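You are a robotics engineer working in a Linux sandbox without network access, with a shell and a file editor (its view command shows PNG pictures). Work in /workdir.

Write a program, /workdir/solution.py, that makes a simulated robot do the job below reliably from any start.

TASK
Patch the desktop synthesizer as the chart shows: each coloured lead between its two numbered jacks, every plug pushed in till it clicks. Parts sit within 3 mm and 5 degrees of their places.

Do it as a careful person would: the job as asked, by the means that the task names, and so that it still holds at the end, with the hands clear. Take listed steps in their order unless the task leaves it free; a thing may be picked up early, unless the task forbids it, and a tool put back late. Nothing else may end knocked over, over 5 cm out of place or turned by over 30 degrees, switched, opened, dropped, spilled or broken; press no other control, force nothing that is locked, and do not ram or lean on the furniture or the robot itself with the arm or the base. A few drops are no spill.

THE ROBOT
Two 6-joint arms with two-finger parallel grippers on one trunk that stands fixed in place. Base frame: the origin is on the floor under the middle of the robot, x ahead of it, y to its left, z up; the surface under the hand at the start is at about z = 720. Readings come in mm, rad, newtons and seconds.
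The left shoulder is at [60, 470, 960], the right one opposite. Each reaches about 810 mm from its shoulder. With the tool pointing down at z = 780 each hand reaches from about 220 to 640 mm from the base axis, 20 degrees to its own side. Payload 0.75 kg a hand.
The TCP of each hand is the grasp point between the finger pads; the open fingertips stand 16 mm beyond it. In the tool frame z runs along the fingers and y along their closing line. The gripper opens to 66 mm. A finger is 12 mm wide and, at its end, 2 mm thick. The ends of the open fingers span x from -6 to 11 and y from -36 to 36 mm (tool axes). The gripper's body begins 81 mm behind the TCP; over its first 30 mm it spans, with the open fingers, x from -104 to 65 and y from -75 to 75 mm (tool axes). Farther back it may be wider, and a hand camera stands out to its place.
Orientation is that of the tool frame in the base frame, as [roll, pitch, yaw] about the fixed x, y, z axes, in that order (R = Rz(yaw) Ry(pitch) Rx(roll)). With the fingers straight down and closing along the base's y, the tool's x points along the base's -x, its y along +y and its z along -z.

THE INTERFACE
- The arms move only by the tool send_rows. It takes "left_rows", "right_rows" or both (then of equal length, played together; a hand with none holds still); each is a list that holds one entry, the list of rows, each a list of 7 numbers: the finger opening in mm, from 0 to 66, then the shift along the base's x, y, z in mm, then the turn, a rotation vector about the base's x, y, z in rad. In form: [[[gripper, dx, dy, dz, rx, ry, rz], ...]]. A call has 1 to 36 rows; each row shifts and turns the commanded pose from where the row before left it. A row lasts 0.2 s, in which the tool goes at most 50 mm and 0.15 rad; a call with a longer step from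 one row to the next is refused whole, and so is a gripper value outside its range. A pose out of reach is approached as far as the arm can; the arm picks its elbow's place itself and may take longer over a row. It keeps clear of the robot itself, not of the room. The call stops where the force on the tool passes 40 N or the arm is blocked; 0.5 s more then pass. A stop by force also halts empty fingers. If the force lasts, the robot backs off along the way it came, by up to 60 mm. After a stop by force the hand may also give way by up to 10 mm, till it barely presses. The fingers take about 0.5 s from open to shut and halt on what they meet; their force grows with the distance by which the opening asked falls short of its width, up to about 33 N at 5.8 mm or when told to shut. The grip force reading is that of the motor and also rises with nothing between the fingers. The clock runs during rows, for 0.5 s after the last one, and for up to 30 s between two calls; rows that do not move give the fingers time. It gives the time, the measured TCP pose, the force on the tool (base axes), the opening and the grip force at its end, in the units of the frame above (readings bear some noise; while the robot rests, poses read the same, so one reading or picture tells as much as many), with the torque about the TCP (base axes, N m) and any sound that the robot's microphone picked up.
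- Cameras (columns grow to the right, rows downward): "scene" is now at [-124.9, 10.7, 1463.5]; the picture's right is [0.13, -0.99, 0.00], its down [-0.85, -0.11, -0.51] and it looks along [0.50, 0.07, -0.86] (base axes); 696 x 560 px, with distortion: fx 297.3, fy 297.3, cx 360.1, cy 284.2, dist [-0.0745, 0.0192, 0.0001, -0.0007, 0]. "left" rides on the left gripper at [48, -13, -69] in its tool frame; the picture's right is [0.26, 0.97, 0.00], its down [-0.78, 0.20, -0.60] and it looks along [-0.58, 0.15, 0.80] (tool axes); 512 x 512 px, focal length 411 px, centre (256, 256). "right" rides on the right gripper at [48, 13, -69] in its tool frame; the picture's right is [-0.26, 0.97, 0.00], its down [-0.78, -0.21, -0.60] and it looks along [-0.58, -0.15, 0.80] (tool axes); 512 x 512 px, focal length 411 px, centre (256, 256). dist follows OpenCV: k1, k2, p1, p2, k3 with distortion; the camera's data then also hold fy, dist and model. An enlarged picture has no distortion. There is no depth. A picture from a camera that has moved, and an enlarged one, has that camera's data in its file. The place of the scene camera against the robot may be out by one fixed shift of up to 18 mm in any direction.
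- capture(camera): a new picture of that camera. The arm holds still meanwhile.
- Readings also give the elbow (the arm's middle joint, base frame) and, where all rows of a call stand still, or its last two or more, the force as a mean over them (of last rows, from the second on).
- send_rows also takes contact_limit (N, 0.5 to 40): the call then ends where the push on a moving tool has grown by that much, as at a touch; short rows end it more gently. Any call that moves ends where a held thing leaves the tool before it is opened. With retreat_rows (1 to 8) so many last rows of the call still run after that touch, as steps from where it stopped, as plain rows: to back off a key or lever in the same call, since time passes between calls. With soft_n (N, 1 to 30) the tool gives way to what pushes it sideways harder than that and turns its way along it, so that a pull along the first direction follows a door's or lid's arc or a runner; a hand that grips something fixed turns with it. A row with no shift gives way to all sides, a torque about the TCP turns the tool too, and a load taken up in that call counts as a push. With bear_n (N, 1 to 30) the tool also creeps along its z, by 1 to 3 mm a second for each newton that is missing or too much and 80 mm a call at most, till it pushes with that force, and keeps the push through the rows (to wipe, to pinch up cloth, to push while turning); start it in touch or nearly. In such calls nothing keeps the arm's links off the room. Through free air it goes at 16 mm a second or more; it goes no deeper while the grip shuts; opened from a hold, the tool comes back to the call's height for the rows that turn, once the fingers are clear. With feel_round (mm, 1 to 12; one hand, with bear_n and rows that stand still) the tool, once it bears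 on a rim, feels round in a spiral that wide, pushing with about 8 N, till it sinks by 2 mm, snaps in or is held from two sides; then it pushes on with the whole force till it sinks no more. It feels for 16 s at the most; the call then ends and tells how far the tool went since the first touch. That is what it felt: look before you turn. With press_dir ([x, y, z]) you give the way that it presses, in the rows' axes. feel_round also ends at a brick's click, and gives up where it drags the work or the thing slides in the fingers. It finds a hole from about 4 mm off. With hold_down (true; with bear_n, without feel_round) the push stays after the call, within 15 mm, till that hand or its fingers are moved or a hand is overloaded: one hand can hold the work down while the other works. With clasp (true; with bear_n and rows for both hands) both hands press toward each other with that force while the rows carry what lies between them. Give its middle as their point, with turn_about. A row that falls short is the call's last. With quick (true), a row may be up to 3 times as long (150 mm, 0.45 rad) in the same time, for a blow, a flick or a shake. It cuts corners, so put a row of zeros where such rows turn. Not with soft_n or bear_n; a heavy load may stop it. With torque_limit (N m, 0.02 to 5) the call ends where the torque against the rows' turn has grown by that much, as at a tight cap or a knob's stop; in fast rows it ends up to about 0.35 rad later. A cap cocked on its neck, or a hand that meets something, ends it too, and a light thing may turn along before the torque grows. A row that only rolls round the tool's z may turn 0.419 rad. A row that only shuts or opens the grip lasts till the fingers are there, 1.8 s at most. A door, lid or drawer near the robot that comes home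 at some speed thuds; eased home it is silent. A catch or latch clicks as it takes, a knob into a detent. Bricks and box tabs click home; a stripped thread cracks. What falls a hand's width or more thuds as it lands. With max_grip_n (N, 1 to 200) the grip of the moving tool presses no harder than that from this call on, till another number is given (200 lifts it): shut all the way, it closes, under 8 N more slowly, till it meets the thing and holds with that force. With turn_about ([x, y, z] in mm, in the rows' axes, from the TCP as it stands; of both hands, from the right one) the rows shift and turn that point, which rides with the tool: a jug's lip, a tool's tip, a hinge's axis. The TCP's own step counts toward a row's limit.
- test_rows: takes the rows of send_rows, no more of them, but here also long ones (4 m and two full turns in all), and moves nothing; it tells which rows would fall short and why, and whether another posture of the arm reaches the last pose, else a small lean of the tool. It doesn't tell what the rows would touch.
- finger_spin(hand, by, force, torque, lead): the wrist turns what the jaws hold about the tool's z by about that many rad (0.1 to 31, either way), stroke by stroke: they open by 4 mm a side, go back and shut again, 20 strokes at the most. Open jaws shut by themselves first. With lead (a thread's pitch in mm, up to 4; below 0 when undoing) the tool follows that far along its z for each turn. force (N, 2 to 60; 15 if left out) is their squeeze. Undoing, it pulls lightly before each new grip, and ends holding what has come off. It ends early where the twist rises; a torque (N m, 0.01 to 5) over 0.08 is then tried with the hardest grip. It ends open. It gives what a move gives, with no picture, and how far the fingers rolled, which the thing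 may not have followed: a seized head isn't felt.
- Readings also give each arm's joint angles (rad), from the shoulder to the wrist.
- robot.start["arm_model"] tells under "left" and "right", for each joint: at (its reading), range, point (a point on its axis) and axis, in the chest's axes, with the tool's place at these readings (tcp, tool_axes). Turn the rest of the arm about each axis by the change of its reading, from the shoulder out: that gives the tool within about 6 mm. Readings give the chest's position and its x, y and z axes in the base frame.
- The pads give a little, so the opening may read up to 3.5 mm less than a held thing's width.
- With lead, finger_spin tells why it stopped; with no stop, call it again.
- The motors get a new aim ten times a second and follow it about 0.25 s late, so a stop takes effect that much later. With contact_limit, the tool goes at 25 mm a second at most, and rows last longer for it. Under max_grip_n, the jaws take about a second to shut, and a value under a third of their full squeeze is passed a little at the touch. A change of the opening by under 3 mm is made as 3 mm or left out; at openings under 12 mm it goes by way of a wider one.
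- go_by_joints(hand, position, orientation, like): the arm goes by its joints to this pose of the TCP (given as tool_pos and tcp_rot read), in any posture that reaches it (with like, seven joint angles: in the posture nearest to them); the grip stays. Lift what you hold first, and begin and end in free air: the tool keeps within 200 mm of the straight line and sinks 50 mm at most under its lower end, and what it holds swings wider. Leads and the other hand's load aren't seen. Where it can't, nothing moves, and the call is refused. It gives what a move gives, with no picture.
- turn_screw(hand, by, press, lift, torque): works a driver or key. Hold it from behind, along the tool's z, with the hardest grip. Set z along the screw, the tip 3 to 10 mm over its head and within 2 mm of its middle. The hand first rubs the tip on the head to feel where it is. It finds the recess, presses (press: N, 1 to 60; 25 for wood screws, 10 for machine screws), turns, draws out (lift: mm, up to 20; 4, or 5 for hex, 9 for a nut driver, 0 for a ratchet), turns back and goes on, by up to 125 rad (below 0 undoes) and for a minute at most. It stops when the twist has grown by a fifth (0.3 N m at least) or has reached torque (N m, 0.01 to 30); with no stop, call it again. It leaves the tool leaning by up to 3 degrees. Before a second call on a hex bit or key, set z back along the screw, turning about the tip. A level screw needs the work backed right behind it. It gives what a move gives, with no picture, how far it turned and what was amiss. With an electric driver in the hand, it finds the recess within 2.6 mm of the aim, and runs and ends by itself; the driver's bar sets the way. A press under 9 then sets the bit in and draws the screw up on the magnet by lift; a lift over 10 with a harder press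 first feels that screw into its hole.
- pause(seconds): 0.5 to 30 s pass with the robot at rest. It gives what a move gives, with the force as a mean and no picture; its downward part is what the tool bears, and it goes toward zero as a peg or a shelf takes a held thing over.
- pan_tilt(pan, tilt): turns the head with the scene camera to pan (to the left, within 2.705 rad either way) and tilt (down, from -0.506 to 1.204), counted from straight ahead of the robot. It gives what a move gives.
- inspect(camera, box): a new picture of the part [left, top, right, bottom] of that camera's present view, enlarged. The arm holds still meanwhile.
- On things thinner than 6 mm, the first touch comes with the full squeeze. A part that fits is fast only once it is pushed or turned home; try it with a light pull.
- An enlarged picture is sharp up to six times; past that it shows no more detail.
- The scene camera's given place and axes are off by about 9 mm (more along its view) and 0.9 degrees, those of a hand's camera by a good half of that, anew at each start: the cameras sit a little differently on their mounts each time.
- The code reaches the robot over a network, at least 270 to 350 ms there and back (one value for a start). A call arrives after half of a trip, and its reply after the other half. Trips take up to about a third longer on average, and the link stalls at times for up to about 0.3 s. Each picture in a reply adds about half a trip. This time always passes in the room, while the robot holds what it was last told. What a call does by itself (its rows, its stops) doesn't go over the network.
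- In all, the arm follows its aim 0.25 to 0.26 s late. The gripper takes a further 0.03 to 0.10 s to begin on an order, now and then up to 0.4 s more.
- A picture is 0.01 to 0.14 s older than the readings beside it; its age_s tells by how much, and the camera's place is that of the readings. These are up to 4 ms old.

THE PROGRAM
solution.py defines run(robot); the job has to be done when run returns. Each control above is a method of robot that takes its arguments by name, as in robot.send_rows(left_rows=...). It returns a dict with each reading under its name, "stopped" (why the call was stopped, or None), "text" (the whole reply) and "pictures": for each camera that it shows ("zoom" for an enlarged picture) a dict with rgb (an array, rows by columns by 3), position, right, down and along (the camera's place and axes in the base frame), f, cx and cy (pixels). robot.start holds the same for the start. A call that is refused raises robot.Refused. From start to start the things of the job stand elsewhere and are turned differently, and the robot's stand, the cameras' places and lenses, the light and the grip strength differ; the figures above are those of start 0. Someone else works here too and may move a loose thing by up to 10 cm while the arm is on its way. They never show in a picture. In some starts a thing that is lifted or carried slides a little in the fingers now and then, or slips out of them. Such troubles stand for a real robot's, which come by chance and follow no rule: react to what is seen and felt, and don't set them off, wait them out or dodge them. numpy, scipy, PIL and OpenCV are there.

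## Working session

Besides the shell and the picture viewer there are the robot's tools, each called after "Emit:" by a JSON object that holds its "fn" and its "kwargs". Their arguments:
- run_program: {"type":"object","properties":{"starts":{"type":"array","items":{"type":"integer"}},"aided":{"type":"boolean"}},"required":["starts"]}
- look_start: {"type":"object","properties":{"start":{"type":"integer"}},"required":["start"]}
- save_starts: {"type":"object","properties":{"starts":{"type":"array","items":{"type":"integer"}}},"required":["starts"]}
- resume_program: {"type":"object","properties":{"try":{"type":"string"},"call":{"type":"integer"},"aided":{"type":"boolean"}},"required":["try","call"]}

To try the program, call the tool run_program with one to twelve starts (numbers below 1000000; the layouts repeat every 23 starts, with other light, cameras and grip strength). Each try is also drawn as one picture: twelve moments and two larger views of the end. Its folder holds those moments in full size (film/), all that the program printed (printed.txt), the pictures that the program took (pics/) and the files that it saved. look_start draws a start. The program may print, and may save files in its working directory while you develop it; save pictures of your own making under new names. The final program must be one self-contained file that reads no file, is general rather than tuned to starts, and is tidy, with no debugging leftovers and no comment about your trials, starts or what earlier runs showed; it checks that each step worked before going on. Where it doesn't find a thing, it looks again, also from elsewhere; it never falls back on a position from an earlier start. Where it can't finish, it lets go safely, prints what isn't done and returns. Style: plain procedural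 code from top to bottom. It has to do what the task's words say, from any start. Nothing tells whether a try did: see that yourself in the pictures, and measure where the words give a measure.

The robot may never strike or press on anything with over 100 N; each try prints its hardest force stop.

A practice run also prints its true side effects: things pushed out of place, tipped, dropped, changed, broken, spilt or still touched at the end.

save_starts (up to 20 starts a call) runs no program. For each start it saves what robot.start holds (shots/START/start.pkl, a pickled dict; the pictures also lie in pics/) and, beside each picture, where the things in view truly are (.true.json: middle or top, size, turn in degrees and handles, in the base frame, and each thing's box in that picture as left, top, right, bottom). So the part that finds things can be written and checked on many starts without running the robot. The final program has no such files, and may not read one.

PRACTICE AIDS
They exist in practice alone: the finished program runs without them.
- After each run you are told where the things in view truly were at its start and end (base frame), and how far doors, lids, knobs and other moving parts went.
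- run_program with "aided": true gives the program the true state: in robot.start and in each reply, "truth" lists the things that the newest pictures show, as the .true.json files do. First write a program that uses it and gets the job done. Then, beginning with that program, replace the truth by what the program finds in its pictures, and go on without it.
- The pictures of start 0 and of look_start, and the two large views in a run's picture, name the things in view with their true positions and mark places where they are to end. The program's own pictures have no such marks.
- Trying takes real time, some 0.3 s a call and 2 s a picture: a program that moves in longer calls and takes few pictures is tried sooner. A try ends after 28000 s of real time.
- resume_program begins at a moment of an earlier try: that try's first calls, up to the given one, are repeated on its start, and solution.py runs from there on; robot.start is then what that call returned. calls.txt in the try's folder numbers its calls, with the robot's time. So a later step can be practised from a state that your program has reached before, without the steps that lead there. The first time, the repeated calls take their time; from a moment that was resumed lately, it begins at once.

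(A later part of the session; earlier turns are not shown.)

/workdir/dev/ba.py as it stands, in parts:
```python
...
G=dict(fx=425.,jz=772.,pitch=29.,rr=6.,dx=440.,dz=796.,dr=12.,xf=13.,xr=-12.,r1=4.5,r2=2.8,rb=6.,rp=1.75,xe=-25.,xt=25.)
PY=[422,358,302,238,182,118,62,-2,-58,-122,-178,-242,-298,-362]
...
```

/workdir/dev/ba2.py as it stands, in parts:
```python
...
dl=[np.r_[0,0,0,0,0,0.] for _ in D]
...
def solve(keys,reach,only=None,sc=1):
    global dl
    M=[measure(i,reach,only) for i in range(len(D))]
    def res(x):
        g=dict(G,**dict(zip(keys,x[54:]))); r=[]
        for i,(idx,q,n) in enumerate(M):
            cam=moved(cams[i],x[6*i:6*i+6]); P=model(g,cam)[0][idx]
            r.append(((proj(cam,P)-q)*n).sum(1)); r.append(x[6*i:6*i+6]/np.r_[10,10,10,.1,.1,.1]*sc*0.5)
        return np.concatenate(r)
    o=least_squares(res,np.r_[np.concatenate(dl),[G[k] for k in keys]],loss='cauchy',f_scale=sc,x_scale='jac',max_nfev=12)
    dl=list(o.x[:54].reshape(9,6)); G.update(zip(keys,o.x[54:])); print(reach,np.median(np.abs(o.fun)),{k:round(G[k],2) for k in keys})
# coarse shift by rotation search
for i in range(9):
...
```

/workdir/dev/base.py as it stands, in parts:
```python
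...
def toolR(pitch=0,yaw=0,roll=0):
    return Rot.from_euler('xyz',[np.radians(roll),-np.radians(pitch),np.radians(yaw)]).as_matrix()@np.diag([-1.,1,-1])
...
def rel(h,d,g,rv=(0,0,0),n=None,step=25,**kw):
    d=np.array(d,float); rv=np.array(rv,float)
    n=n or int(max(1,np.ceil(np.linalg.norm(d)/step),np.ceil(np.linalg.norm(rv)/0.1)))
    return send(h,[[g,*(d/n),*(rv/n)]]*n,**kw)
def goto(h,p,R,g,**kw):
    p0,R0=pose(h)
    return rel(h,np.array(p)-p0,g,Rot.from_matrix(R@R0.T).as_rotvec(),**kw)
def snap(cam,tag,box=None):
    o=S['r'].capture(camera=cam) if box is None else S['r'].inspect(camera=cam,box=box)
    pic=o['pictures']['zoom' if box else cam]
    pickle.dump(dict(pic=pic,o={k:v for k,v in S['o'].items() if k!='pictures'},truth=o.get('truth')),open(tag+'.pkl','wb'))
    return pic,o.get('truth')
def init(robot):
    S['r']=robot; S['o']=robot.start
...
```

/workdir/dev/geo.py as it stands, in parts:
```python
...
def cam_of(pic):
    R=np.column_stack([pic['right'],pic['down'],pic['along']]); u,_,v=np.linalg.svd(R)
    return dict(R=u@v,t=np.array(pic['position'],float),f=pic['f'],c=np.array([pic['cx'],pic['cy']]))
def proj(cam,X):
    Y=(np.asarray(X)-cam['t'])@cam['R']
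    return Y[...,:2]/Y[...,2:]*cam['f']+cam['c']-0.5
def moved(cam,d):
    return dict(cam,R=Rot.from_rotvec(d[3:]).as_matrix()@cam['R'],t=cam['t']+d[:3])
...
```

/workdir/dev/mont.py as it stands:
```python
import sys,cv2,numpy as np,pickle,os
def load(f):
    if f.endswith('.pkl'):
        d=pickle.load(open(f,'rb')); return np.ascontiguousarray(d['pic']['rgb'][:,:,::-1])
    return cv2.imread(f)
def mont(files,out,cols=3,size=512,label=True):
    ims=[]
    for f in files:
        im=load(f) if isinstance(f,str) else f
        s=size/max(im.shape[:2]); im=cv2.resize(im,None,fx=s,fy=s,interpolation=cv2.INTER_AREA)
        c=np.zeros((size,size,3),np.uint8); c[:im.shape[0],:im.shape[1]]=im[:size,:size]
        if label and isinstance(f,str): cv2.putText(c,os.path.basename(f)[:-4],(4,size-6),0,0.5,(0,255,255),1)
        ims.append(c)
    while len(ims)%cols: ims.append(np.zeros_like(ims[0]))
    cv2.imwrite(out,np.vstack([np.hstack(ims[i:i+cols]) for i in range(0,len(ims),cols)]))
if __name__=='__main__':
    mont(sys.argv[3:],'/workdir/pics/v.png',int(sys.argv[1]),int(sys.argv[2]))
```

View /workdir/pics/v.png

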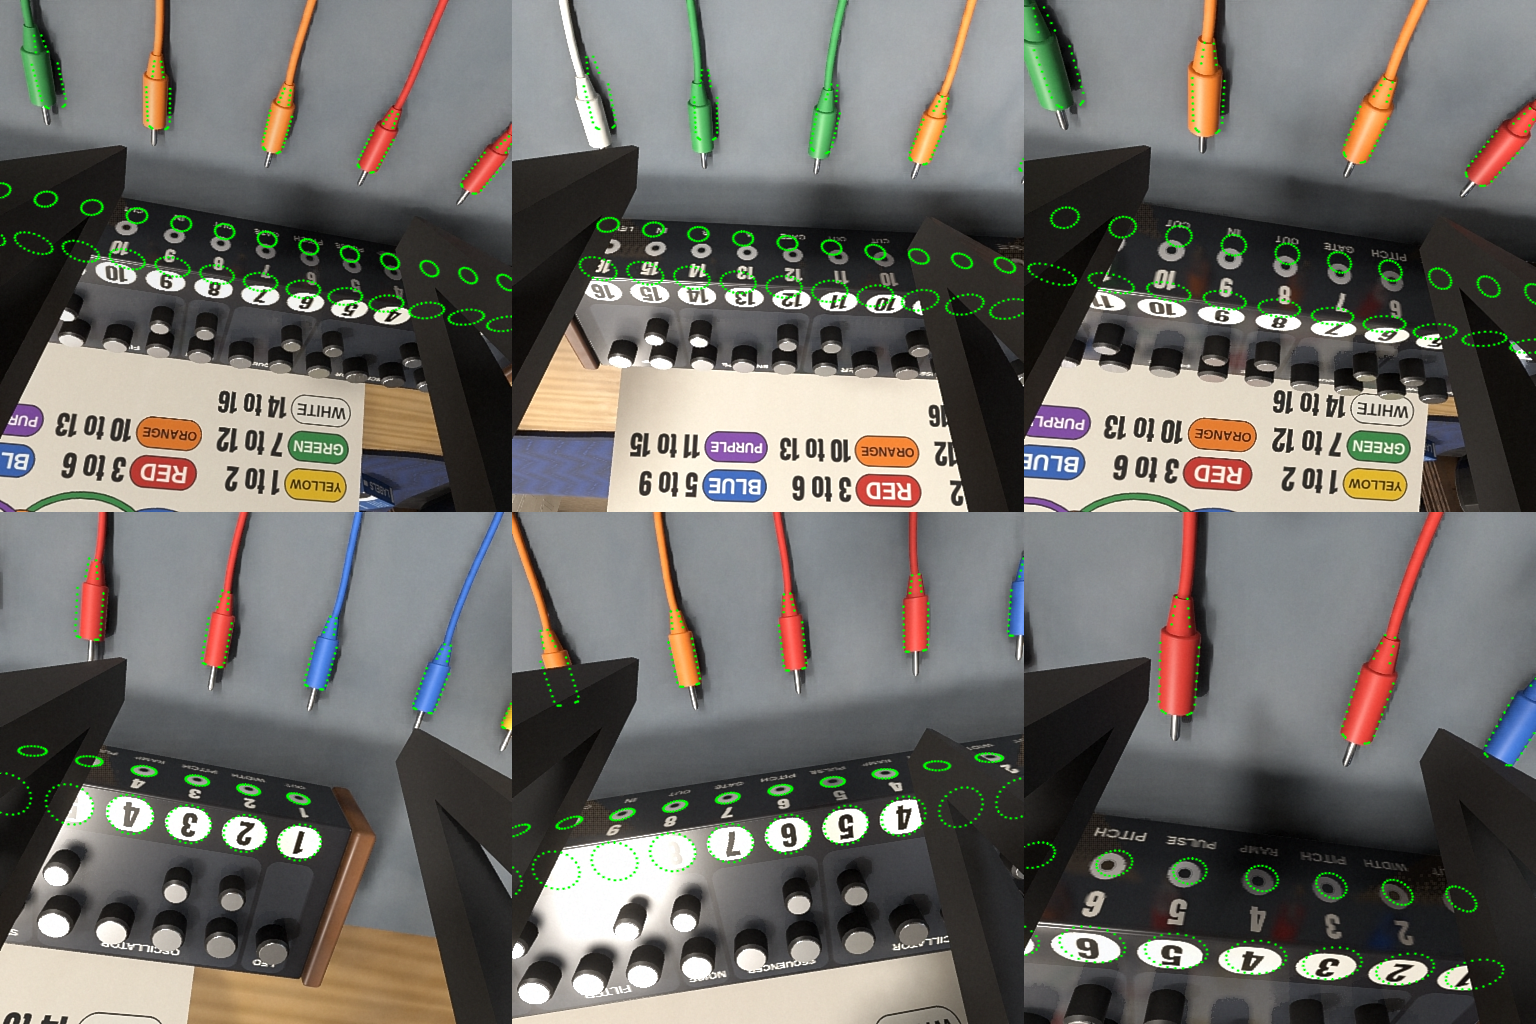

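```bash
cd /workdir; cat >> dev/geo.py <<'E'
def ovals(rgb,minr=4):
    g=cv2.GaussianBlur(rgb.min(2),(0,0),0.7); out=[]
    for th in (35,50,70,95,125,160,195,225):
        cs,hi=cv2.findContours((g>th).astype(np.uint8),cv2.RETR_CCOMP,cv2.CHAIN_APPROX_NONE)
        for c,h in zip(cs,hi[0] if hi is not None else []):
            if h[3]>=0 or len(c)<4*minr or len(c)>1500 or h[2]<0: continue
            (x,y),(a,b),an=cv2.fitEllipse(c)
            if min(a,b)<minr: continue
            an=np.radians(an); q=(c[:,0]-[x,y])@np.array([[np.cos(an),-np.sin(an)],[np.sin(an),np.cos(an)]])
            r=np.hypot(q[:,0]/(a/2),q[:,1]/(b/2)); e=np.sqrt(np.mean((r-1)**2))*np.sqrt(a*b)/2
            if e<0.45+0.004*max(a,b): out.append((x,y,a+1,b+1,an,e,th))
    out=np.array(out).reshape(-1,7); res=[]; used=np.zeros(len(out),bool)
    for i in np.argsort(out[:,5]):
        if used[i]: continue
        m=np.hypot(*(out[:,:2]-out[i,:2]).T)<out[i,2]/3; used|=m
        res.append(np.median(out[m],0))
    return np.array(res).reshape(-1,7)
E
cat > dev/ba3.py <<'E'
import sys; sys.path.insert(0,'/workdir/dev')
from ba import *
F=[f'/workdir/runs/006_start0/v{k}.pkl' for k in range(9)]
D=[pickle.load(open(f,'rb')) for f in F]
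cams=[cam_of(d['pic']) for d in D]
G.update(jz=770.,dr=10.7,dz=796.,xf=12.,rr=6.,fx=426,dx=438)
def feats(G):
    y=30+(7.5-np.arange(16))*G['pitch']
    return np.vstack([np.c_[[G['fx']]*16,y,[G['jz']]*16],np.c_[[G['dx']]*16,y,[G['dz']]*16],np.c_[[354+G['pc']]*14,PY,[754]*14]])
G['pc']=0
M=[]
for d,cam in zip(D,cams):
    rgb=d['pic']['rgb']; ov=ovals(rgb); P=feats(G); p=proj(cam,P); m=[]
    depth=(P-cam['t'])@cam['R'][:,2]
    for k in range(32):
        if len(ov)==0: break
        dist=np.hypot(*(ov[:,:2]-p[k]).T); size=2*(G['rr'] if k<16 else G['dr'])*cam['f']/depth[k]
        dist[np.abs(ov[:,3]/size-1)>0.25]=99
        if dist.min()<24: m.append((k,*ov[dist.argmin(),:2]))
    hsv=cv2.cvtColor(rgb,cv2.COLOR_RGB2HSV); mk=((hsv[...,1]>90)&(hsv[...,2]>50)).astype(np.uint8)
    for k in range(32,46):
        if not((p[k]>45).all() and p[k,0]<460 and p[k,1]<190): continue
        r=int(4.9*cam['f']/depth[k]); op=cv2.morphologyEx(mk,cv2.MORPH_OPEN,cv2.getStructuringElement(cv2.MORPH_ELLIPSE,(2*r+1,2*r+1)))
        n,lab,st,ce=cv2.connectedComponentsWithStats(op); dist=np.hypot(*(ce-p[k]).T)
        if dist.min()<22: m.append((k,*ce[dist.argmin()]))
    M.append(np.array(m)); print([int(x[0]) for x in m])
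keys=['fx','jz','dx','dz','pitch']
def res(x):
    g=dict(G,**dict(zip(keys,x[54:]))); P=feats(g); r=[]
    for i,m in enumerate(M):
        k=m[:,0].astype(int)
        r.append(((proj(moved(cams[i],x[6*i:6*i+6]),P[k])-m[:,1:])*np.where(k<32,1,0.3)[:,None]).ravel()); r.append(x[6*i:6*i+6]/np.r_[10,10,10,.1,.1,.1]*0.3)
    return np.concatenate(r)
o=least_squares(res,np.r_[np.zeros(54),[G[k] for k in keys]],x_scale='jac')
o=least_squares(res,o.x,x_scale='jac',loss='cauchy',f_scale=0.4)
G.update(zip(keys,map(float,o.x[54:]))); dl=o.x[:54].reshape(9,6); print(G,np.median(abs(o.fun)))
for i,d in enumerate(D):
    R=Rot.from_euler('xyz',d['o']['left_tcp_rot']).as_matrix()
    print(i,dl[i][:3],np.degrees(dl[i][3:]),'tool',R.T@dl[i][:3],np.degrees(R.T@dl[i][3:]))
pickle.dump((G,dl),open('/workdir/dev/ba3.pkl','wb'))
E
export OMP_NUM_THREADS=1; time python3 dev/ba3.py
python3 - <<'E'
s=open('/workdir/dev/ba2.py').read()
a=s.index('# coarse'); b=s.index('ims=[]')
s=s[:a]+"""G0,dl=pickle.load(open('/workdir/dev/ba3.pkl','rb')); G.update(G0); dl=list(dl)
for r,s in((2.5,.6),(1.5,.3)): solve(['fx','jz','dx','dz','pitch','rr','dr','r1','r2','rb'],r,None,s)
"""+s[b:]
s=s.replace("round(G[k],2)","round(float(G[k]),2)").replace("max_nfev=12","max_nfev=6")
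open('/workdir/dev/ba2.py','w').write(s)
E
time python3 dev/ba2.py
```

```text
[0, 1, 2, 16, 17, 18, 33, 34, 35, 36]
[0, 1, 2, 3, 4, 5, 16, 17, 18, 19, 20, 21, 35, 36, 37, 38]
[3, 4, 5, 6, 7, 8, 9, 19, 20, 21, 22, 23, 24, 25, 37, 38, 39]
[8, 9, 10, 11, 12, 13, 14, 24, 25, 26, 27, 28, 29, 39]
[5, 6, 7, 8, 9, 21, 22, 23, 24, 25, 38, 39]
[0, 1, 2, 16, 17, 18, 35, 36]
[0, 1, 2, 3, 16, 17, 18, 19, 35, 36, 37]
[3, 4, 5, 6, 7, 8, 20, 21, 22, 36, 37, 38]
[1, 2, 3, 4, 5, 17, 18, 19, 20, 37]
{'fx': 426.1040574937411, 'jz': 779.0882261603456, 'pitch': 27.96954012942111, 'rr': 6.0, 'dx': 438.23274106314796, 'dz': 803.7806306928859, 'dr': 10.7, 'xf': 12.0, 'xr': -12.0, 'r1': 4.5, 'r2': 2.8, 'rb': 6.0, 'rp': 1.75, 'xe': -25.0, 'xt': 25.0, 'pc': 0} 0.06593559179293607
0 [ 3.82  2.22 -3.46] [-0.24 -0.61 -3.47] tool [-3.83  2.21  3.44] [ 0.22 -0.61  3.47]
1 [ 2.67 -1.11 -5.59] [ 0.87 -1.18 -3.03] tool [-1.63 -1.12  5.97] [-0.32 -1.19  3.13]
2 [ 2.82 -1.31 -5.61] [ 0.96 -0.95 -2.93] tool [-1.76 -1.33  6.03] [-0.41 -0.96  3.05]
3 [ 2.26 -0.12 -7.02] [ 0.85 -1.27 -3.06] tool [-1.03  0.24  7.29] [-0.52 -1.12  3.19]
4 [ 5.36 -2.08 -4.36] [ 1.52 -0.51 -2.52] tool [-3.64 -2.09  5.87] [-0.61 -0.54  2.87]
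5 [ 3.83 -0.26 -5.22] [ 1.21 -0.87 -2.92] tool [-1.54 -1.21  6.18] [ 0.16 -1.14  3.08]
6 [ 1.89  0.16 -3.85] [-0.74 -0.93 -3.13] tool [-2.81  0.17  3.23] [-0.08 -0.88  3.23]
7 [ 1.68 -0.22 -4.31] [-0.53 -0.62 -3.03] tool [-2.74  0.36  3.71] [-0.53 -0.76  3.  ]
8 [ 2.82 -0.67 -5.12] [ 0.31 -1.17 -3.15] tool [-2.87 -0.73  5.07] [-0.35 -1.22  3.12]
2.5 0.33305844533768997 {'fx': 426.05, 'jz': 778.97, 'dx': 438.35, 'dz': 803.85, 'pitch': 27.97, 'rr': 6.05, 'dr': 10.75, 'r1': 4.18, 'r2': 0.98, 'rb': 5.98}
1.5 0.2640074957104547 {'fx': 424.35, 'jz': 781.71, 'dx': 435.78, 'dz': 807.15, 'pitch': 27.97, 'rr': 5.97, 'dr': 11.0, 'r1': 4.66, 'r2': 1.36, 'rb': 5.94}
0 [-8.23 -0.73 -7.93] [ 0.37 -3.09 -3.21] tool [ 8.19 -0.74  7.97] [-0.39 -3.09  3.21] [0.74, -0.038, 0.0, 1.997, 0.002, 1.189, 0.737]
1 [ -6.23  -0.99 -10.27] [ 0.91 -3.49 -3.05] tool [ 7.96 -1.05  8.99] [-0.37 -3.5   3.15] [1.002, 0.18, 0.0, 1.899, -0.185, 0.976, 1.094]
2 [ -6.67  -0.77 -10.52] [ 0.93 -3.46 -3.04] tool [ 8.47 -0.77  9.14] [-0.36 -3.47  3.15] [1.115, 0.469, 0.0, 1.468, -0.18, 1.133, 1.187]
3 [ -6.05  -0.66 -11.45] [ 0.94 -3.5  -2.94] tool [ 7.69 -1.68 10.3 ] [-0.99 -3.3   3.14] [1.208, 0.997, 0.0, 0.504, -0.147, 1.555, 1.035]
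4 [-0.96 -1.48 -9.15] [ 1.51 -3.03 -2.66] tool [ 3.92 -1.65  8.29] [-0.59 -3.05  2.97] [1.161, 0.604, 0.0, 1.459, -0.38, 0.986, 1.34]
5 [-1.91 -0.59 -7.78] [ 1.29 -2.7  -2.87] tool [ 4.63 -0.02  6.57] [ 0.52 -2.92  2.9 ] [0.991, 0.199, 0.0, 2.086, -0.489, 0.794, 1.59]
6 [-7.61 -0.65 -4.51] [-0.48 -3.13 -3.07] tool [ 6.2  -0.48  6.32] [-0.29 -3.08  3.14] [0.648, 0.379, 0.0, 1.606, 0.171, 1.361, 0.607]
7 [-6.96 -0.09 -4.91] [-0.51 -2.66 -3.04] tool [ 4.99 -2.41  6.47] [-1.21 -2.67  2.83] [0.836, 0.665, 0.0, 1.138, 0.129, 1.578, 0.48]
8 [-2.3  -1.09 -6.84] [ 0.45 -3.15 -3.05] tool [ 2.22 -1.23  6.84] [-0.51 -3.2   2.99] [0.852, 0.483, 0.0, 1.747, -0.005, 0.932, 0.845]
real	0m2.328s
user	0m1.979s
sys	0m0.171s

real	0m16.016s
user	0m15.676s
sys	0m0.119s
```

```bash
cd /workdir; cat > dev/e4.py <<'E'
def run(robot):
    init(robot)
    pl=[t['centre'] for t in robot.start['truth'] if 'plug' in t['name']]
    x0=pl[0][0]; y0=max(p[1] for p in pl)-392
    pickle.dump((x0,y0,robot.start['arm_model']),open('info.pkl','wb'))
    home={'left':[300,380,1000],'right':[300,-380,1000]}
    for h in home: goto(h,home[h],toolR(),66)
    rng=np.random.default_rng(1)
    for h,sg in (('left',1),('right',-1)):
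        yy=np.clip(y0+sg*200,-330,330)
        goto(h,[x0-20,yy,880],toolR(0),66)
        goto(h,[x0-30,yy,810],toolR(0),66)
        for w in (66,44,24,12):
            rel(h,[0,0,0],w,n=4); snap(h,f'f_{h}_{w}')
        if h=='left':
            goto(h,[x0+45,y0+152+13,830],toolR(-35),66); snap(h,'top'); snap(h,'topz',[156,156,356,356])
        k=0
        ys=[y for y in y0+np.array([200,120,40,-40,-120,-200])*sg if y*sg>-40][:4]
        for y in ys:
            for j in range(3):
                p=[x0+rng.uniform(-10,25),y+rng.uniform(-15,15),rng.uniform(795,850)]
                R=toolR(rng.uniform(15,25),rng.uniform(-6,6),rng.uniform(-4,4))
                goto(h,p,R,66); snap(h,f'c_{h}_{k:02d}'); k+=1
        goto(h,[x0-30,yy,900],toolR(10),66); goto(h,home[h],toolR(),66)
    snap('scene','sc')
E
cat dev/base.py dev/e4.py | sed 's/^    print(.  .,h,brief(h)); return/    return/' > solution.py
```

```text
(no output)
```

Emit:
{"fn": "run_program", "kwargs": {"starts": [0,1,3,7], "aided": true}}

```text
start 0: the program ran to its end; ended at 92 s after 72 calls; force stops 0; side effects: none; picture: runs/008_start0/film.png
truly, at the start (base frame, mm): yellow synth plug middle [354.0, 422.0, 754.0], turned -90.0 degrees; yellow synth plug middle [354.0, 358.0, 754.0], turned -90.0 degrees; red synth plug middle [354.0, 182.0, 754.0], turned -90.0 degrees; red synth plug middle [354.0, 118.0, 754.0], turned -90.0 degrees; blue synth plug middle [354.0, 302.0, 754.0], turned -90.0 degrees; blue synth plug middle [354.0, 238.0, 754.0], turned -90.0 degrees; green synth plug middle [354.0, -58.0, 754.0], turned -90.0 degrees; green synth plug middle [354.0, -122.0, 754.0], turned -90.0 degrees; orange synth plug middle [354.0, 62.0, 754.0], turned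 -90.0 degrees; orange synth plug middle [354.0, -2.0, 754.0], turned -90.0 degrees; purple synth plug middle [354.0, -298.0, 754.0], turned -90.0 degrees; purple synth plug middle [354.0, -362.0, 754.0], turned -90.0 degrees; white synth plug middle [354.0, -178.0, 754.0], turned -90.0 degrees; white synth plug middle [354.0, -242.0, 754.0], turned -90.0 degrees; green synth lead middle [270.0, -90.0, 751.0]; white synth lead middle [270.0, -210.0, 751.0]
truly, at the end (base frame, mm): yellow synth plug middle [354.0, 422.0, 754.0], turned -90.0 degrees; yellow synth plug middle [354.0, 358.0, 754.0], turned -90.0 degrees; red synth plug middle [354.0, 182.0, 754.0], turned -90.0 degrees; red synth plug middle [354.0, 118.0, 754.0], turned -90.0 degrees; blue synth plug middle [354.0, 302.0, 754.0], turned -90.0 degrees; blue synth plug middle [354.0, 238.0, 754.0], turned -90.0 degrees; green synth plug middle [354.0, -58.0, 754.0], turned -90.0 degrees; green synth plug middle [354.0, -122.0, 754.0], turned -90.0 degrees; orange synth plug middle [354.0, 62.0, 754.0], turned -90.0 degrees; orange synth plug middle [354.0, -2.0, 754.0], turned -90.0 degrees; purple synth plug middle [354.0, -298.0, 754.0], turned -90.0 degrees; purple synth plug middle [354.0, -362.0, 754.0], turned -90.0 degrees; white synth plug middle [354.0, -178.0, 754.0], turned -90.0 degrees; white synth plug middle [354.0, -242.0, 754.0], turned -90.0 degrees; yellow synth lead middle [269.0, 390.0, 751.0]; purple synth lead middle [269.0, -330.0, 751.0]

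start 1: the program ran to its end; ended at 88 s after 72 calls; force stops 0; side effects: none; picture: runs/008_start1/film.png
truly, at the start (base frame, mm): yellow synth plug middle [454.0, 422.0, 754.0], turned -90.0 degrees; yellow synth plug middle [454.0, 358.0, 754.0], turned -90.0 degrees; red synth plug middle [454.0, 182.0, 754.0], turned -90.0 degrees; red synth plug middle [454.0, 118.0, 754.0], turned -90.0 degrees; blue synth plug middle [454.0, 302.0, 754.0], turned -90.0 degrees; blue synth plug middle [454.0, 238.0, 754.0], turned -90.0 degrees; green synth plug middle [454.0, -58.0, 754.0], turned -90.0 degrees; green synth plug middle [454.0, -122.0, 754.0], turned -90.0 degrees; orange synth plug middle [454.0, 62.0, 754.0], turned -90.0 degrees; orange synth plug middle [454.0, -2.0, 754.0], turned -90.0 degrees; purple synth plug middle [454.0, -298.0, 754.0], turned -90.0 degrees; purple synth plug middle [454.0, -362.0, 754.0], turned -90.0 degrees; white synth plug middle [454.0, -178.0, 754.0], turned -90.0 degrees; white synth plug middle [454.0, -242.0, 754.0], turned -90.0 degrees; green synth lead middle [370.0, -90.0, 751.0]; blue synth lead middle [369.0, 270.0, 751.0]
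truly, at the end (base frame, mm): yellow synth plug middle [454.0, 422.0, 754.0], turned -90.0 degrees; yellow synth plug middle [454.0, 358.0, 754.0], turned -90.0 degrees; red synth plug middle [454.0, 182.0, 754.0], turned -90.0 degrees; red synth plug middle [454.0, 118.0, 754.0], turned -90.0 degrees; blue synth plug middle [454.0, 302.0, 754.0], turned -90.0 degrees; blue synth plug middle [454.0, 238.0, 754.0], turned -90.0 degrees; green synth plug middle [454.0, -58.0, 754.0], turned -90.0 degrees; green synth plug middle [454.0, -122.0, 754.0], turned -90.0 degrees; orange synth plug middle [454.0, 62.0, 754.0], turned -90.0 degrees; orange synth plug middle [454.0, -2.0, 754.0], turned -90.0 degrees; purple synth plug middle [454.0, -298.0, 754.0], turned -90.0 degrees; purple synth plug middle [454.0, -362.0, 754.0], turned -90.0 degrees; white synth plug middle [454.0, -178.0, 754.0], turned -90.0 degrees; white synth plug middle [454.0, -242.0, 754.0], turned -90.0 degrees; yellow synth lead middle [369.0, 390.0, 751.0]; purple synth lead middle [369.0, -330.0, 751.0]

start 3: the program ran to its end; ended at 86 s after 66 calls; force stops 0; side effects: none; picture: runs/008_start3/film.png
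truly, at the start (base frame, mm): yellow synth plug middle [404.0, 272.0, 754.0], turned -90.0 degrees; yellow synth plug middle [404.0, 208.0, 754.0], turned -90.0 degrees; red synth plug middle [404.0, 32.0, 754.0], turned -90.0 degrees; red synth plug middle [404.0, -32.0, 754.0], turned -90.0 degrees; blue synth plug middle [404.0, 152.0, 754.0], turned -90.0 degrees; blue synth plug middle [404.0, 88.0, 754.0], turned -90.0 degrees; green synth plug middle [404.0, -208.0, 754.0], turned -90.0 degrees; green synth plug middle [404.0, -272.0, 754.0], turned -90.0 degrees; orange synth plug middle [404.0, -88.0, 754.0], turned -90.0 degrees; orange synth plug middle [404.0, -152.0, 754.0], turned -90.0 degrees; purple synth plug middle [404.0, -448.0, 754.0], turned -90.0 degrees; purple synth plug middle [404.0, -512.0, 754.0], turned -90.0 degrees; white synth plug middle [404.0, -328.0, 754.0], turned -90.0 degrees; white synth plug middle [404.0, -392.0, 754.0], turned -90.0 degrees; blue synth lead middle [319.0, 120.0, 751.0]; red synth lead middle [319.0, 0.0, 751.0]
truly, at the end (base frame, mm): yellow synth plug middle [404.0, 272.0, 754.0], turned -90.0 degrees; yellow synth plug middle [404.0, 208.0, 754.0], turned -90.0 degrees; red synth plug middle [404.0, 32.0, 754.0], turned -90.0 degrees; red synth plug middle [404.0, -32.0, 754.0], turned -90.0 degrees; blue synth plug middle [404.0, 152.0, 754.0], turned -90.0 degrees; blue synth plug middle [404.0, 88.0, 754.0], turned -90.0 degrees; green synth plug middle [404.0, -208.0, 754.0], turned -90.0 degrees; green synth plug middle [404.0, -272.0, 754.0], turned -90.0 degrees; orange synth plug middle [404.0, -88.0, 754.0], turned -90.0 degrees; orange synth plug middle [404.0, -152.0, 754.0], turned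 -90.0 degrees; purple synth plug middle [404.0, -448.0, 754.0], turned -90.0 degrees; purple synth plug middle [404.0, -512.0, 754.0], turned -90.0 degrees; white synth plug middle [404.0, -328.0, 754.0], turned -90.0 degrees; white synth plug middle [404.0, -392.0, 754.0], turned -90.0 degrees; white synth lead middle [320.0, -360.0, 751.0]; purple synth lead middle [319.0, -480.0, 751.0]

start 7: the program ran to its end; ended at 79 s after 60 calls; force stops 0; side effects: none; picture: runs/008_start7/film.png
truly, at the start (base frame, mm): yellow synth plug middle [354.0, 222.0, 754.0], turned -90.0 degrees; yellow synth plug middle [354.0, 158.0, 754.0], turned -90.0 degrees; red synth plug middle [354.0, -18.0, 754.0], turned -90.0 degrees; red synth plug middle [354.0, -82.0, 754.0], turned -90.0 degrees; blue synth plug middle [354.0, 102.0, 754.0], turned -90.0 degrees; blue synth plug middle [354.0, 38.0, 754.0], turned -90.0 degrees; green synth plug middle [354.0, -258.0, 754.0], turned -90.0 degrees; green synth plug middle [354.0, -322.0, 754.0], turned -90.0 degrees; orange synth plug middle [354.0, -138.0, 754.0], turned -90.0 degrees; orange synth plug middle [354.0, -202.0, 754.0], turned -90.0 degrees; purple synth plug middle [354.0, -498.0, 754.0], turned -90.0 degrees; purple synth plug middle [354.0, -562.0, 754.0], turned -90.0 degrees; white synth plug middle [354.0, -378.0, 754.0], turned -90.0 degrees; white synth plug middle [354.0, -442.0, 754.0], turned -90.0 degrees; red synth lead middle [269.0, -50.0, 751.0]; blue synth lead middle [269.0, 70.0, 751.0]
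truly, at the end (base frame, mm): yellow synth plug middle [354.0, 222.0, 754.0], turned -90.0 degrees; yellow synth plug middle [354.0, 158.0, 754.0], turned -90.0 degrees; red synth plug middle [354.0, -18.0, 754.0], turned -90.0 degrees; red synth plug middle [354.0, -82.0, 754.0], turned -90.0 degrees; blue synth plug middle [354.0, 102.0, 754.0], turned -90.0 degrees; blue synth plug middle [354.0, 38.0, 754.0], turned -90.0 degrees; green synth plug middle [354.0, -258.0, 754.0], turned -90.0 degrees; green synth plug middle [354.0, -322.0, 754.0], turned -90.0 degrees; orange synth plug middle [354.0, -138.0, 754.0], turned -90.0 degrees; orange synth plug middle [354.0, -202.0, 754.0], turned -90.0 degrees; purple synth plug middle [354.0, -498.0, 754.0], turned -90.0 degrees; purple synth plug middle [354.0, -562.0, 754.0], turned -90.0 degrees; white synth plug middle [354.0, -378.0, 754.0], turned -90.0 degrees; white synth plug middle [354.0, -442.0, 754.0], turned -90.0 degrees; white synth lead middle [270.0, -410.0, 751.0]; green synth lead middle [270.0, -290.0, 751.0]
```

```bash
cd /workdir/runs; python3 ../dev/mont.py 4 384 008_start0/{topz,f_left_24,f_right_24}.pkl 008_start1/{topz,f_left_24,f_right_24}.pkl 008_start3/f_{left,right}_24.pkl 008_start7/f_{left,right}_{24,12}.pkl
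```

```text
(no output)
```

View /workdir/pics/v.png

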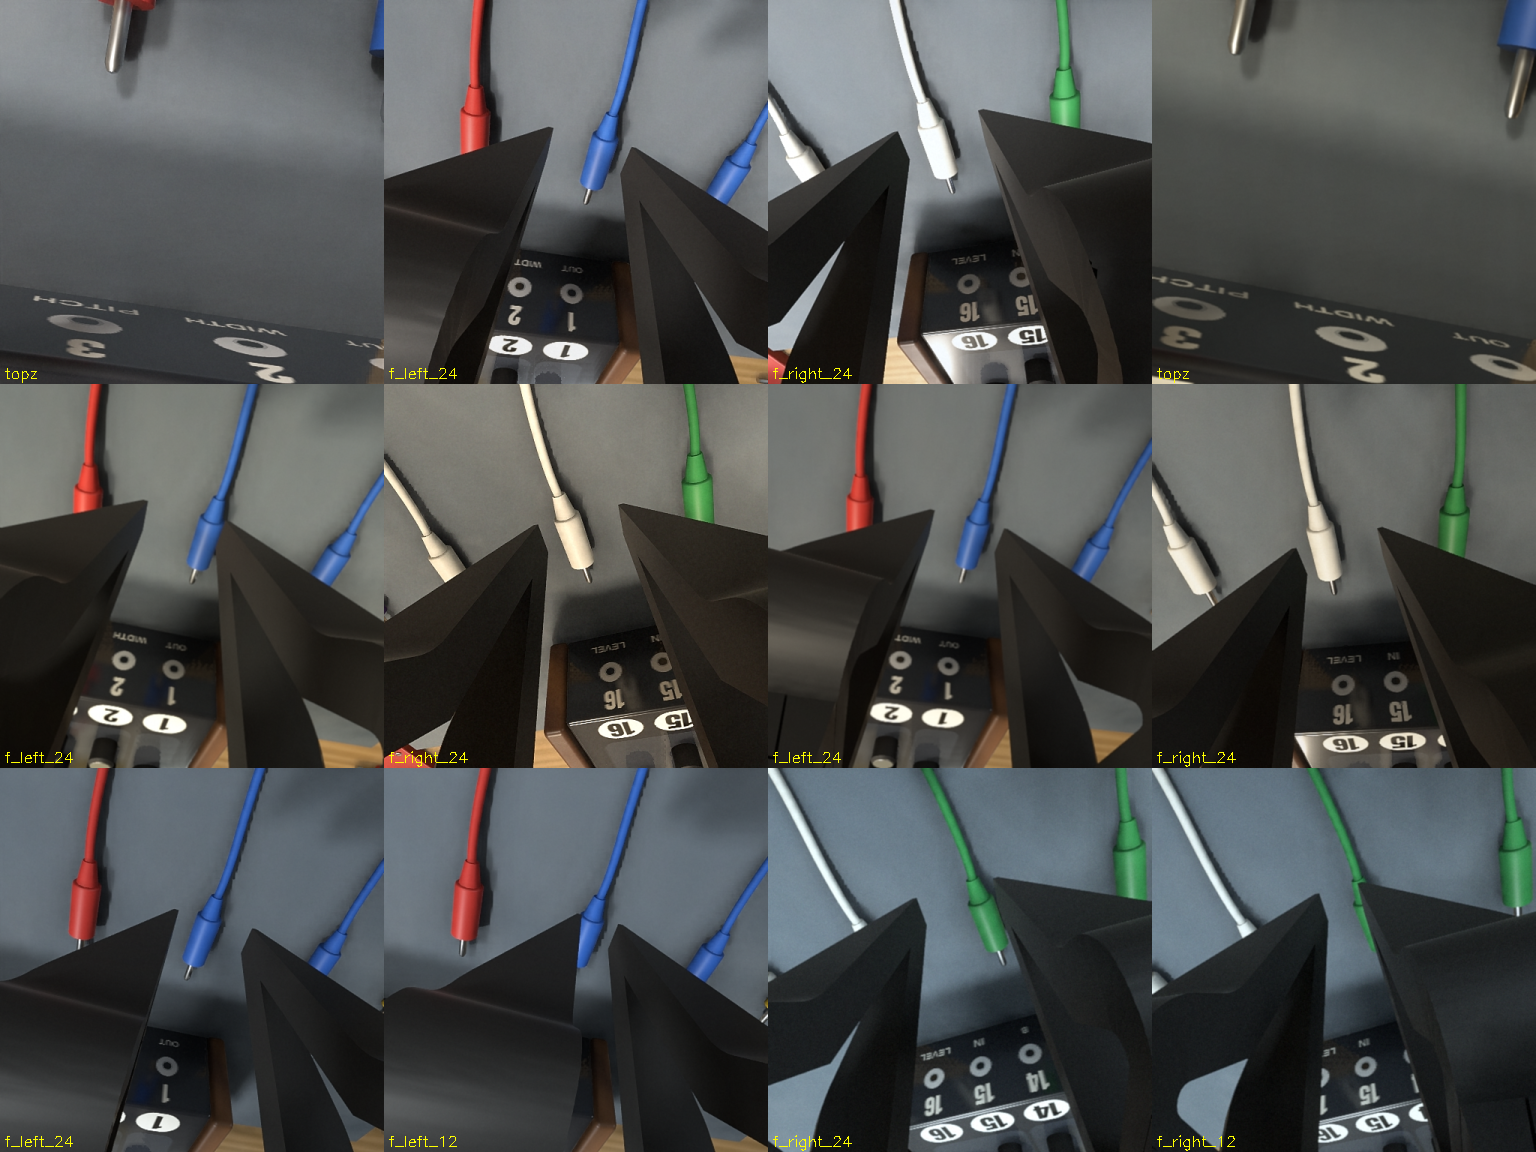

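```bash
cd /workdir; cat > dev/kin.py <<'E'
import sys; sys.path.insert(0,'/workdir/dev')
from geo import *
J6=[0,1,3,4,5,6]
def fk(m,q):
    R=np.eye(3); t=np.array([0,0,960.]); P=[];A=[]
    for j,k in enumerate(J6):
        p=np.array(m['point'][k]); a=np.array(m['axis'][k]); a=a/np.linalg.norm(a)
        P.append(R@p+t); A.append(R@a)
        r=Rot.from_rotvec(a*(q[j]-m['at'][k])).as_matrix()
        t=t+R@(p-r@p); R=R@r
    u,_,v=np.linalg.svd(np.array(m['tool_axes']).T)
    return R@np.array(m['tcp'])+t,R@u@v,np.array(P),np.array(A)
def feats(x0,y0):
    y=y0+(7.5-np.arange(16))*28
    return np.vstack([np.c_[[x0+71]*16,y,[778]*16],np.c_[[x0+71+DX]*16,y,[778+DZ]*16]])
DX,DZ=12.1,24.7
def pnp(cam,P,q,sig=np.r_[15,15,15,.1,.1,.1]):
    f=lambda d:np.r_[(proj(moved(cam,d),P)-q).ravel()/0.15,d/sig]
    o=least_squares(f,np.zeros(6),x_scale=sig,loss='soft_l1',f_scale=2); return o.x,o.jac.T@o.jac,np.sqrt(np.mean((o.fun[:-6]*0.15)**2))
def assoc(cam,P,ov,gate):
    p=proj(cam,P); depth=(P-cam['t'])@cam['R'][:,2]; size=2*np.where(np.arange(32)<16,6,10.7)*cam['f']/depth
    ok=np.abs(ov[:,3][:,None]/size[None]-1)<0.25
    d=ov[:,None,:2]-p[None]; best=[]
    for i,k in zip(*np.where(ok&(np.linalg.norm(d,axis=2)<gate))):
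        if not 100<ov[i,0]<400: continue
        e=np.where(ok,np.linalg.norm(d-d[i,k],axis=2),1e9); kk=e.argmin(1); m=e.min(1)<8+0.12*np.hypot(*(ov[:,:2]-ov[i,:2]).T)
        best.append((m.sum()-np.linalg.norm(d[i,k])/30,np.where(m)[0],kk[m]))
    if not best: return None
    return max(best,key=lambda b:b[0])[1:]
if __name__=='__main__':
    import glob
    out={}
    for s in (0,1,3,7):
        x0,y0,am=pickle.load(open(f'/workdir/runs/008_start{s}/info.pkl','rb')); P=feats(x0,y0)
        for h in('left','right'):
            L=[]
            for f in sorted(glob.glob(f'/workdir/runs/008_start{s}/c_{h}_*.pkl')):
                d=pickle.load(open(f,'rb')); cam=cam_of(d['pic']); ov=ovals(d['pic']['rgb']); a=assoc(cam,P,ov,70)
                o=d['o']; q=np.array(o[h+'_joint angles'])[J6]; p,R,_,_=fk(am[h],q)
                Rr=Rot.from_euler('xyz',o[h+'_tcp_rot']).as_matrix()
                if a is None or len(a[0])<5: print('none'); continue
                dl,H,rms=pnp(cam,P[a[1]],ov[a[0],:2])
                if s in(1,) and h=='left': print(len(a[0]),round(rms,2),Rr.T@dl[:3],np.degrees(Rr.T@dl[3:]),'fk',p-o[h+'_tool_pos'],np.degrees(Rot.from_matrix(R@Rr.T).as_rotvec()),q)
                L.append(dict(q=q,cam=cam,k=a[1],uv=ov[a[0],:2],dl=dl,H=H,rms=rms,o=o,Rr=Rr))
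            T=np.array([np.r_[l['Rr'].T@l['dl'][:3],np.degrees(l['Rr'].T@l['dl'][3:])] for l in L])
            print(s,h,len(L),'mean',T.mean(0),'sd',T.std(0),'rms',np.array([l['rms'] for l in L]))
            out[s,h]=(L,am[h],x0,y0)
    pickle.dump(out,open('/workdir/dev/cal.pkl','wb'))
E
export OMP_NUM_THREADS=1; time python3 dev/kin.py
```

```text
none
none
0 left 10 mean [-2.29 -1.74  6.11 -0.48 -0.5   2.88] sd [2.77 1.04 2.62 0.32 1.28 0.2 ] rms [0.09 0.11 0.18 0.2  0.12 0.18 0.15 0.13 0.11 0.14]
none
0 right 8 mean [-7.67  6.84  4.17  0.6  -1.34 -0.91] sd [0.86 0.85 0.41 0.28 0.42 0.36] rms [0.08 0.08 0.13 0.15 0.19 0.11 0.1  0.13]
5 0.25 [-7.55  4.75 -8.64] [2.18 3.43 0.77] fk [ 0.15  0.05 -0.05] [ 0.01 -0.02  0.08] [ 0.6   0.46  1.94 -0.53  0.43  1.  ]
6 0.16 [-1.4   8.11 -1.34] [ 2.79 -0.12  1.38] fk [-0.08  0.21 -0.24] [-0.01  0.02  0.04] [ 0.6   0.47  1.73 -0.25  0.72  0.82]
6 0.14 [-6.02  3.67 -6.3 ] [1.57 2.01 0.38] fk [0.62 0.01 0.6 ] [-0.11 -0.09  0.1 ] [ 0.6   0.46  1.87 -0.3   0.54  0.77]
8 0.16 [ 1.13  4.78 -1.1 ] [ 2.09 -0.63  0.69] fk [ 0.11 -0.62  0.29] [-0.08 -0.12  0.03] [ 0.8   0.57  1.52 -0.35  0.89  1.  ]
6 0.21 [-1.22  4.14 -1.89] [ 1.99 -0.08  0.63] fk [-0.26 -0.14  0.2 ] [ 0.01 -0.1  -0.01] [ 0.73  0.62  1.49 -0.33  0.85  0.88]
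8 0.2 [ 2.19  3.26 -0.38] [ 1.85 -1.02  0.46] fk [-0.21 -0.43  0.67] [-0.02 -0.02 -0.02] [ 0.82  0.62  1.51 -0.46  0.83  1.13]
10 0.31 [ 1.3   3.15 -1.47] [ 1.73 -0.53  0.45] fk [-0.38 -0.14 -0.25] [0.03 0.03 0.08] [ 0.89  0.76  1.22 -0.29  1.04  1.06]
8 0.18 [-0.32  4.99 -2.49] [ 2.24 -0.1   0.74] fk [ 0.13  0.08 -0.35] [ 0.11  0.03 -0.02] [ 0.89  0.78  1.14 -0.33  1.05  1.04]
9 0.19 [ 0.88  2.25 -2.01] [ 1.62 -0.45  0.33] fk [-0.11  0.62 -0.22] [0.1  0.05 0.11] [ 0.9   0.72  1.34 -0.41  0.91  1.06]
9 0.23 [ 3.76  2.53 -1.09] [ 1.62 -1.3   0.19] fk [ 0.16 -0.27  0.04] [ 0.01 -0.01 -0.1 ] [ 1.02  1.01  0.68 -0.4   1.25  1.18]
9 0.21 [ 1.7   3.34 -1.93] [ 1.84 -0.64  0.42] fk [-0.48 -0.07 -0.1 ] [ 0.09 -0.   -0.05] [ 1.    1.05  0.66 -0.34  1.24  1.15]
10 0.21 [-4.22  1.81 -5.5 ] [1.62 1.37 0.16] fk [-0.08 -0.24  0.33] [-0.01  0.05 -0.08] [ 0.99  0.93  0.92 -0.38  1.06  1.07]
1 left 12 mean [-0.81  3.9  -2.84  1.93  0.16  0.55] sd [3.32 1.6  2.44 0.34 1.33 0.32] rms [0.25 0.16 0.14 0.16 0.21 0.2  0.31 0.18 0.19 0.23 0.21 0.21]
none
none
1 right 7 mean [-5.21  0.48  4.47  0.08 -0.18  2.13] sd [0.33 0.74 0.38 0.18 0.19 0.21] rms [0.07 0.09 0.11 0.19 0.12 0.11 0.09]
none
none
3 left 4 mean [ 0.6  -1.97 -8.68  0.02  0.11  2.73] sd [4.87 0.95 3.81 0.23 2.29 0.07] rms [0.07 0.16 0.24 0.19]
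3 right 12 mean [ 1.44 -4.36 10.07  0.44 -1.44 -6.55] sd [ 1.34 11.89  1.52  0.35  0.78  0.46] rms [0.1  0.11 0.06 0.12 0.07 0.07 0.13 0.13 0.21 0.11 0.07 0.09]
none
none
7 left 1 mean [-0.18 -5.06  1.19  0.03  0.91 -1.87] sd [0. 0. 0. 0. 0. 0.] rms [0.18]
none
none
none
7 right 9 mean [-4.73  5.06 -4.14 -1.97  0.84  6.1 ] sd [0.69 0.66 0.84 0.17 0.63 0.14] rms [0.16 0.07 0.07 0.09 0.07 7.   0.07 0.06 0.17]
real	0m2.154s
user	0m2.020s
sys	0m0.153s
```

```bash
cd /workdir; cat > dev/kin2.py <<'E'
import sys; sys.path.insert(0,'/workdir/dev')
from kin import *
import kin
C=pickle.load(open('/workdir/dev/cal.pkl','rb'))
def tcam(l,m,th):
    q=l['q']; p0,R0,Pj,Aj=l['fk']
    # gravity-like lever terms
    lev=np.array([np.cross(Pj[2]-Pj[1],[0,0,-1])@Aj[1]+np.cross(p0-Pj[1],[0,0,-1])@Aj[1],np.cross(p0-Pj[2],[0,0,-1])@Aj[2],np.cross(p0-Pj[3],[0,0,-1])@Aj[3],np.cross(p0-Pj[4],[0,0,-1])@Aj[4]])/[800,300,200,200]
    dq=th[:6].copy(); dq[1:5]+=th[12:16]*lev; dq+=th[16:22]*l['dir']
    p1,R1,_,_=fk(m,q+dq); dR=R1@R0.T; c=l['cam']
    t=p1+dR@(c['t']-p0)+R1@th[6:9]
    return dict(c,t=t,R=Rot.from_rotvec(R1@th[9:12]).as_matrix()@dR@c['R'])
for (s,h),(L,m,x0,y0) in C.items():
    if len(L)<7: continue
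    for i,l in enumerate(L):
        l['fk']=fk(m,l['q']); l['dir']=np.sign(l['q']-L[i-1]['q']) if i else np.zeros(6)
    med=np.median([l['Rr'].T@l['dl'][:3] for l in L],0)
    L=[l for l in L if l['rms']<1 and abs((l['Rr'].T@l['dl'][:3]-med)[1])<10]
    for name,sig in (('mount only',[1e-6]*5+[.1]+[10]*3+[.05]*3+[1e-6]*10),('joints',[.02]*3+[.05,.05,.1]+[4]*3+[.008]*3+[1e-6]*10),('+sag',[.02]*3+[.05,.05,.1]+[4]*3+[.008]*3+[.02]*4+[1e-6]*6)):
        sig=np.array(sig+[1,1])
        def res(x):
            x=x*sig; P=feats(x0,y0); P[16:,0]+=x[22]; P[16:,2]+=x[23]
            return np.concatenate([(proj(tcam(l,m,x),P[l['k']])-l['uv']).ravel()/0.5 for l in L]+[x/sig])
        o=least_squares(res,np.zeros(24)); th=o.x*sig; r=o.fun[:-24]*0.5
        print(s,h,name,'rms %.2f max %.1f'%(np.sqrt(np.mean(r**2)),abs(r).max()),np.degrees(th[:6]),th[6:9],np.degrees(th[9:12]),np.degrees(th[12:16]),th[22:])
    k=0; mm=[]
    for l in L:
        n=len(l['k']); mm.append(r[k:k+2*n].reshape(-1,2).mean(0)); k+=2*n
    print('   per-view mean px',np.array(mm).T)
E
export OMP_NUM_THREADS=1; time python3 dev/kin2.py
```

```text
0 left mount only rms 0.75 max 2.0 [ 0.    0.   -0.    0.   -0.    4.46] [-4.3   4.32  2.37] [0.26 0.99 7.89] [ 0.  0.  0. -0.] [0.31 0.03]
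0 left joints rms 0.44 max 1.3 [-0.17  0.46 -0.08 -0.18 -0.71 -2.96] [-3.88 -2.09  0.83] [-0.38  0.33  0.18] [ 0.  0.  0. -0.] [ 0.52 -0.22]
0 left +sag rms 0.32 max 1.0 [-0.26 -0.33 -0.   -0.48 -0.44 -3.06] [-1.96 -3.41  4.25] [-0.5   0.28  0.19] [ 0.36  0.01  1.09 -0.05] [ 0.45 -0.19]
   per-view mean px [[ 0.19 -0.15  0.01 -0.33  0.12  0.45  0.3  -0.33  0.03 -0.22]
 [ 0.18 -0.35  0.02  0.18  0.24  0.01 -0.01  0.04 -0.03 -0.21]]
0 right mount only rms 1.53 max 3.8 [-0.   -0.   -0.   -0.    0.   12.55] [-1.07 -6.88  6.23] [ -0.68  -3.01 -14.52] [-0. -0. -0.  0.] [-0.16  0.09]
0 right joints rms 0.36 max 1.5 [ 0.81  0.19  0.11 -2.56 -0.56  1.9 ] [-8.68  4.3   3.34] [ 0.56  0.1  -0.26] [ 0. -0.  0.  0.] [-0.25  0.08]
0 right +sag rms 0.34 max 1.3 [ 0.81 -0.07  0.43 -2.67 -0.49  1.88] [-8.79  4.5   3.24] [ 0.46  0.34 -0.2 ] [ 0.25 -0.33  0.04 -0.1 ] [-0.15  0.05]
   per-view mean px [[-0.09  0.34  0.39 -0.23 -0.73 -0.29  0.32  0.31]
 [-0.28  0.23  0.09 -0.21  0.28  0.04 -0.1  -0.06]]
1 left mount only rms 1.06 max 3.0 [ 0.   -0.   -0.    0.   -0.    7.76] [-2.06 10.99 -4.07] [2.15 1.04 8.51] [-0. -0.  0. -0.] [ 0.51 -0.15]
1 left joints rms 0.68 max 1.6 [ 0.26 -0.38  0.17  0.05 -1.21  0.05] [1.34 6.01 1.49] [0.18 0.09 0.15] [-0. -0. -0.  0.] [ 0.18 -0.07]
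1 left +sag rms 0.48 max 1.5 [ 0.47  0.73 -0.45  0.57 -1.81  0.05] [-1.85  8.82 -1.98] [0.15 0.23 0.12] [-0.76  0.73 -1.52 -0.04] [ 0.13 -0.02]
   per-view mean px [[-0.09  0.5  -0.15  0.22  0.26 -0.11 -0.28 -0.01 -0.42  0.72  0.33 -0.67]
 [ 0.52  0.03  0.28 -0.27 -0.67 -0.07 -0.14  0.56 -0.46 -0.07  0.06  0.34]]
1 right mount only rms 0.42 max 1.2 [-0.   -0.    0.   -0.    0.    5.21] [-4.05 -3.74  4.57] [-0.04 -0.29 -3.14] [-0. -0. -0. -0.] [-0.04  0.06]
1 right joints rms 0.24 max 0.6 [-0.06 -0.11  0.15 -0.21 -0.36  2.18] [-2.83 -1.14  4.86] [ 0.12 -0.27 -0.03] [ 0.  0.  0. -0.] [-0.24  0.18]
1 right +sag rms 0.21 max 0.5 [-0.07 -0.09 -0.04 -0.38 -0.07  2.11] [-2.03 -0.98  5.43] [ 0.05 -0.41  0.04] [-0.03  0.12  0.47 -1.18] [-0.35  0.23]
   per-view mean px [[-0.09 -0.02  0.07  0.09  0.1  -0.32  0.16]
 [ 0.01  0.03  0.1  -0.12 -0.11  0.13 -0.02]]
3 right mount only rms 3.31 max 8.4 [-0.   -0.   -0.   -0.    0.   30.87] [ -3.44 -29.25   7.84] [ -1.69   0.16 -38.84] [-0. -0. -0.  0.] [-0.2   0.62]
3 right joints rms 0.35 max 0.8 [ 1.1   0.43 -0.5  -3.46 -0.3  -2.57] [3.01 2.05 9.64] [ 0.04 -0.27 -0.31] [ 0. -0.  0. -0.] [-0.31  0.15]
3 right +sag rms 0.33 max 1.0 [ 1.06  0.29 -0.32 -3.51 -0.27 -2.65] [ 3.58  2.34 10.02] [ 0.06 -0.28 -0.28] [ 0.11 -0.19  0.14 -0.2 ] [-0.34  0.17]
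   per-view mean px [[ 0.44 -0.11 -0.79  0.46 -0.04  0.16 -0.08 -0.24 -0.03]
 [-0.18  0.32 -0.04  0.16  0.02 -0.26  0.15 -0.42  0.23]]
7 right mount only rms 2.06 max 5.2 [ 0.   0.  -0.   0.  -0.   7.9] [-1.93  1.29 -5.74] [-1.41  0.87 -1.29] [ 0. -0.  0. -0.] [-1.19  1.1 ]
7 right joints rms 0.25 max 1.3 [-0.14 -0.43  0.48  1.27 -1.67  4.57] [-3.23 -1.67 -2.46] [-0.46  0.57  0.19] [ 0.  0.  0. -0.] [0.03 0.01]
7 right +sag rms 0.24 max 1.1 [-0.14 -0.05  0.12  1.05 -1.51  4.76] [-2.43 -1.68 -2.86] [-0.55  0.36  0.18] [-0.25  0.21  0.62 -0.18] [-0.04  0.03]
   per-view mean px [[ 0.18 -0.24 -0.02  0.25 -0.19 -0.13  0.35 -0.15]
 [-0.01  0.1   0.22 -0.23 -0.21 -0.15  0.21  0.08]]
real	0m9.737s
user	0m9.594s
sys	0m0.074s
```

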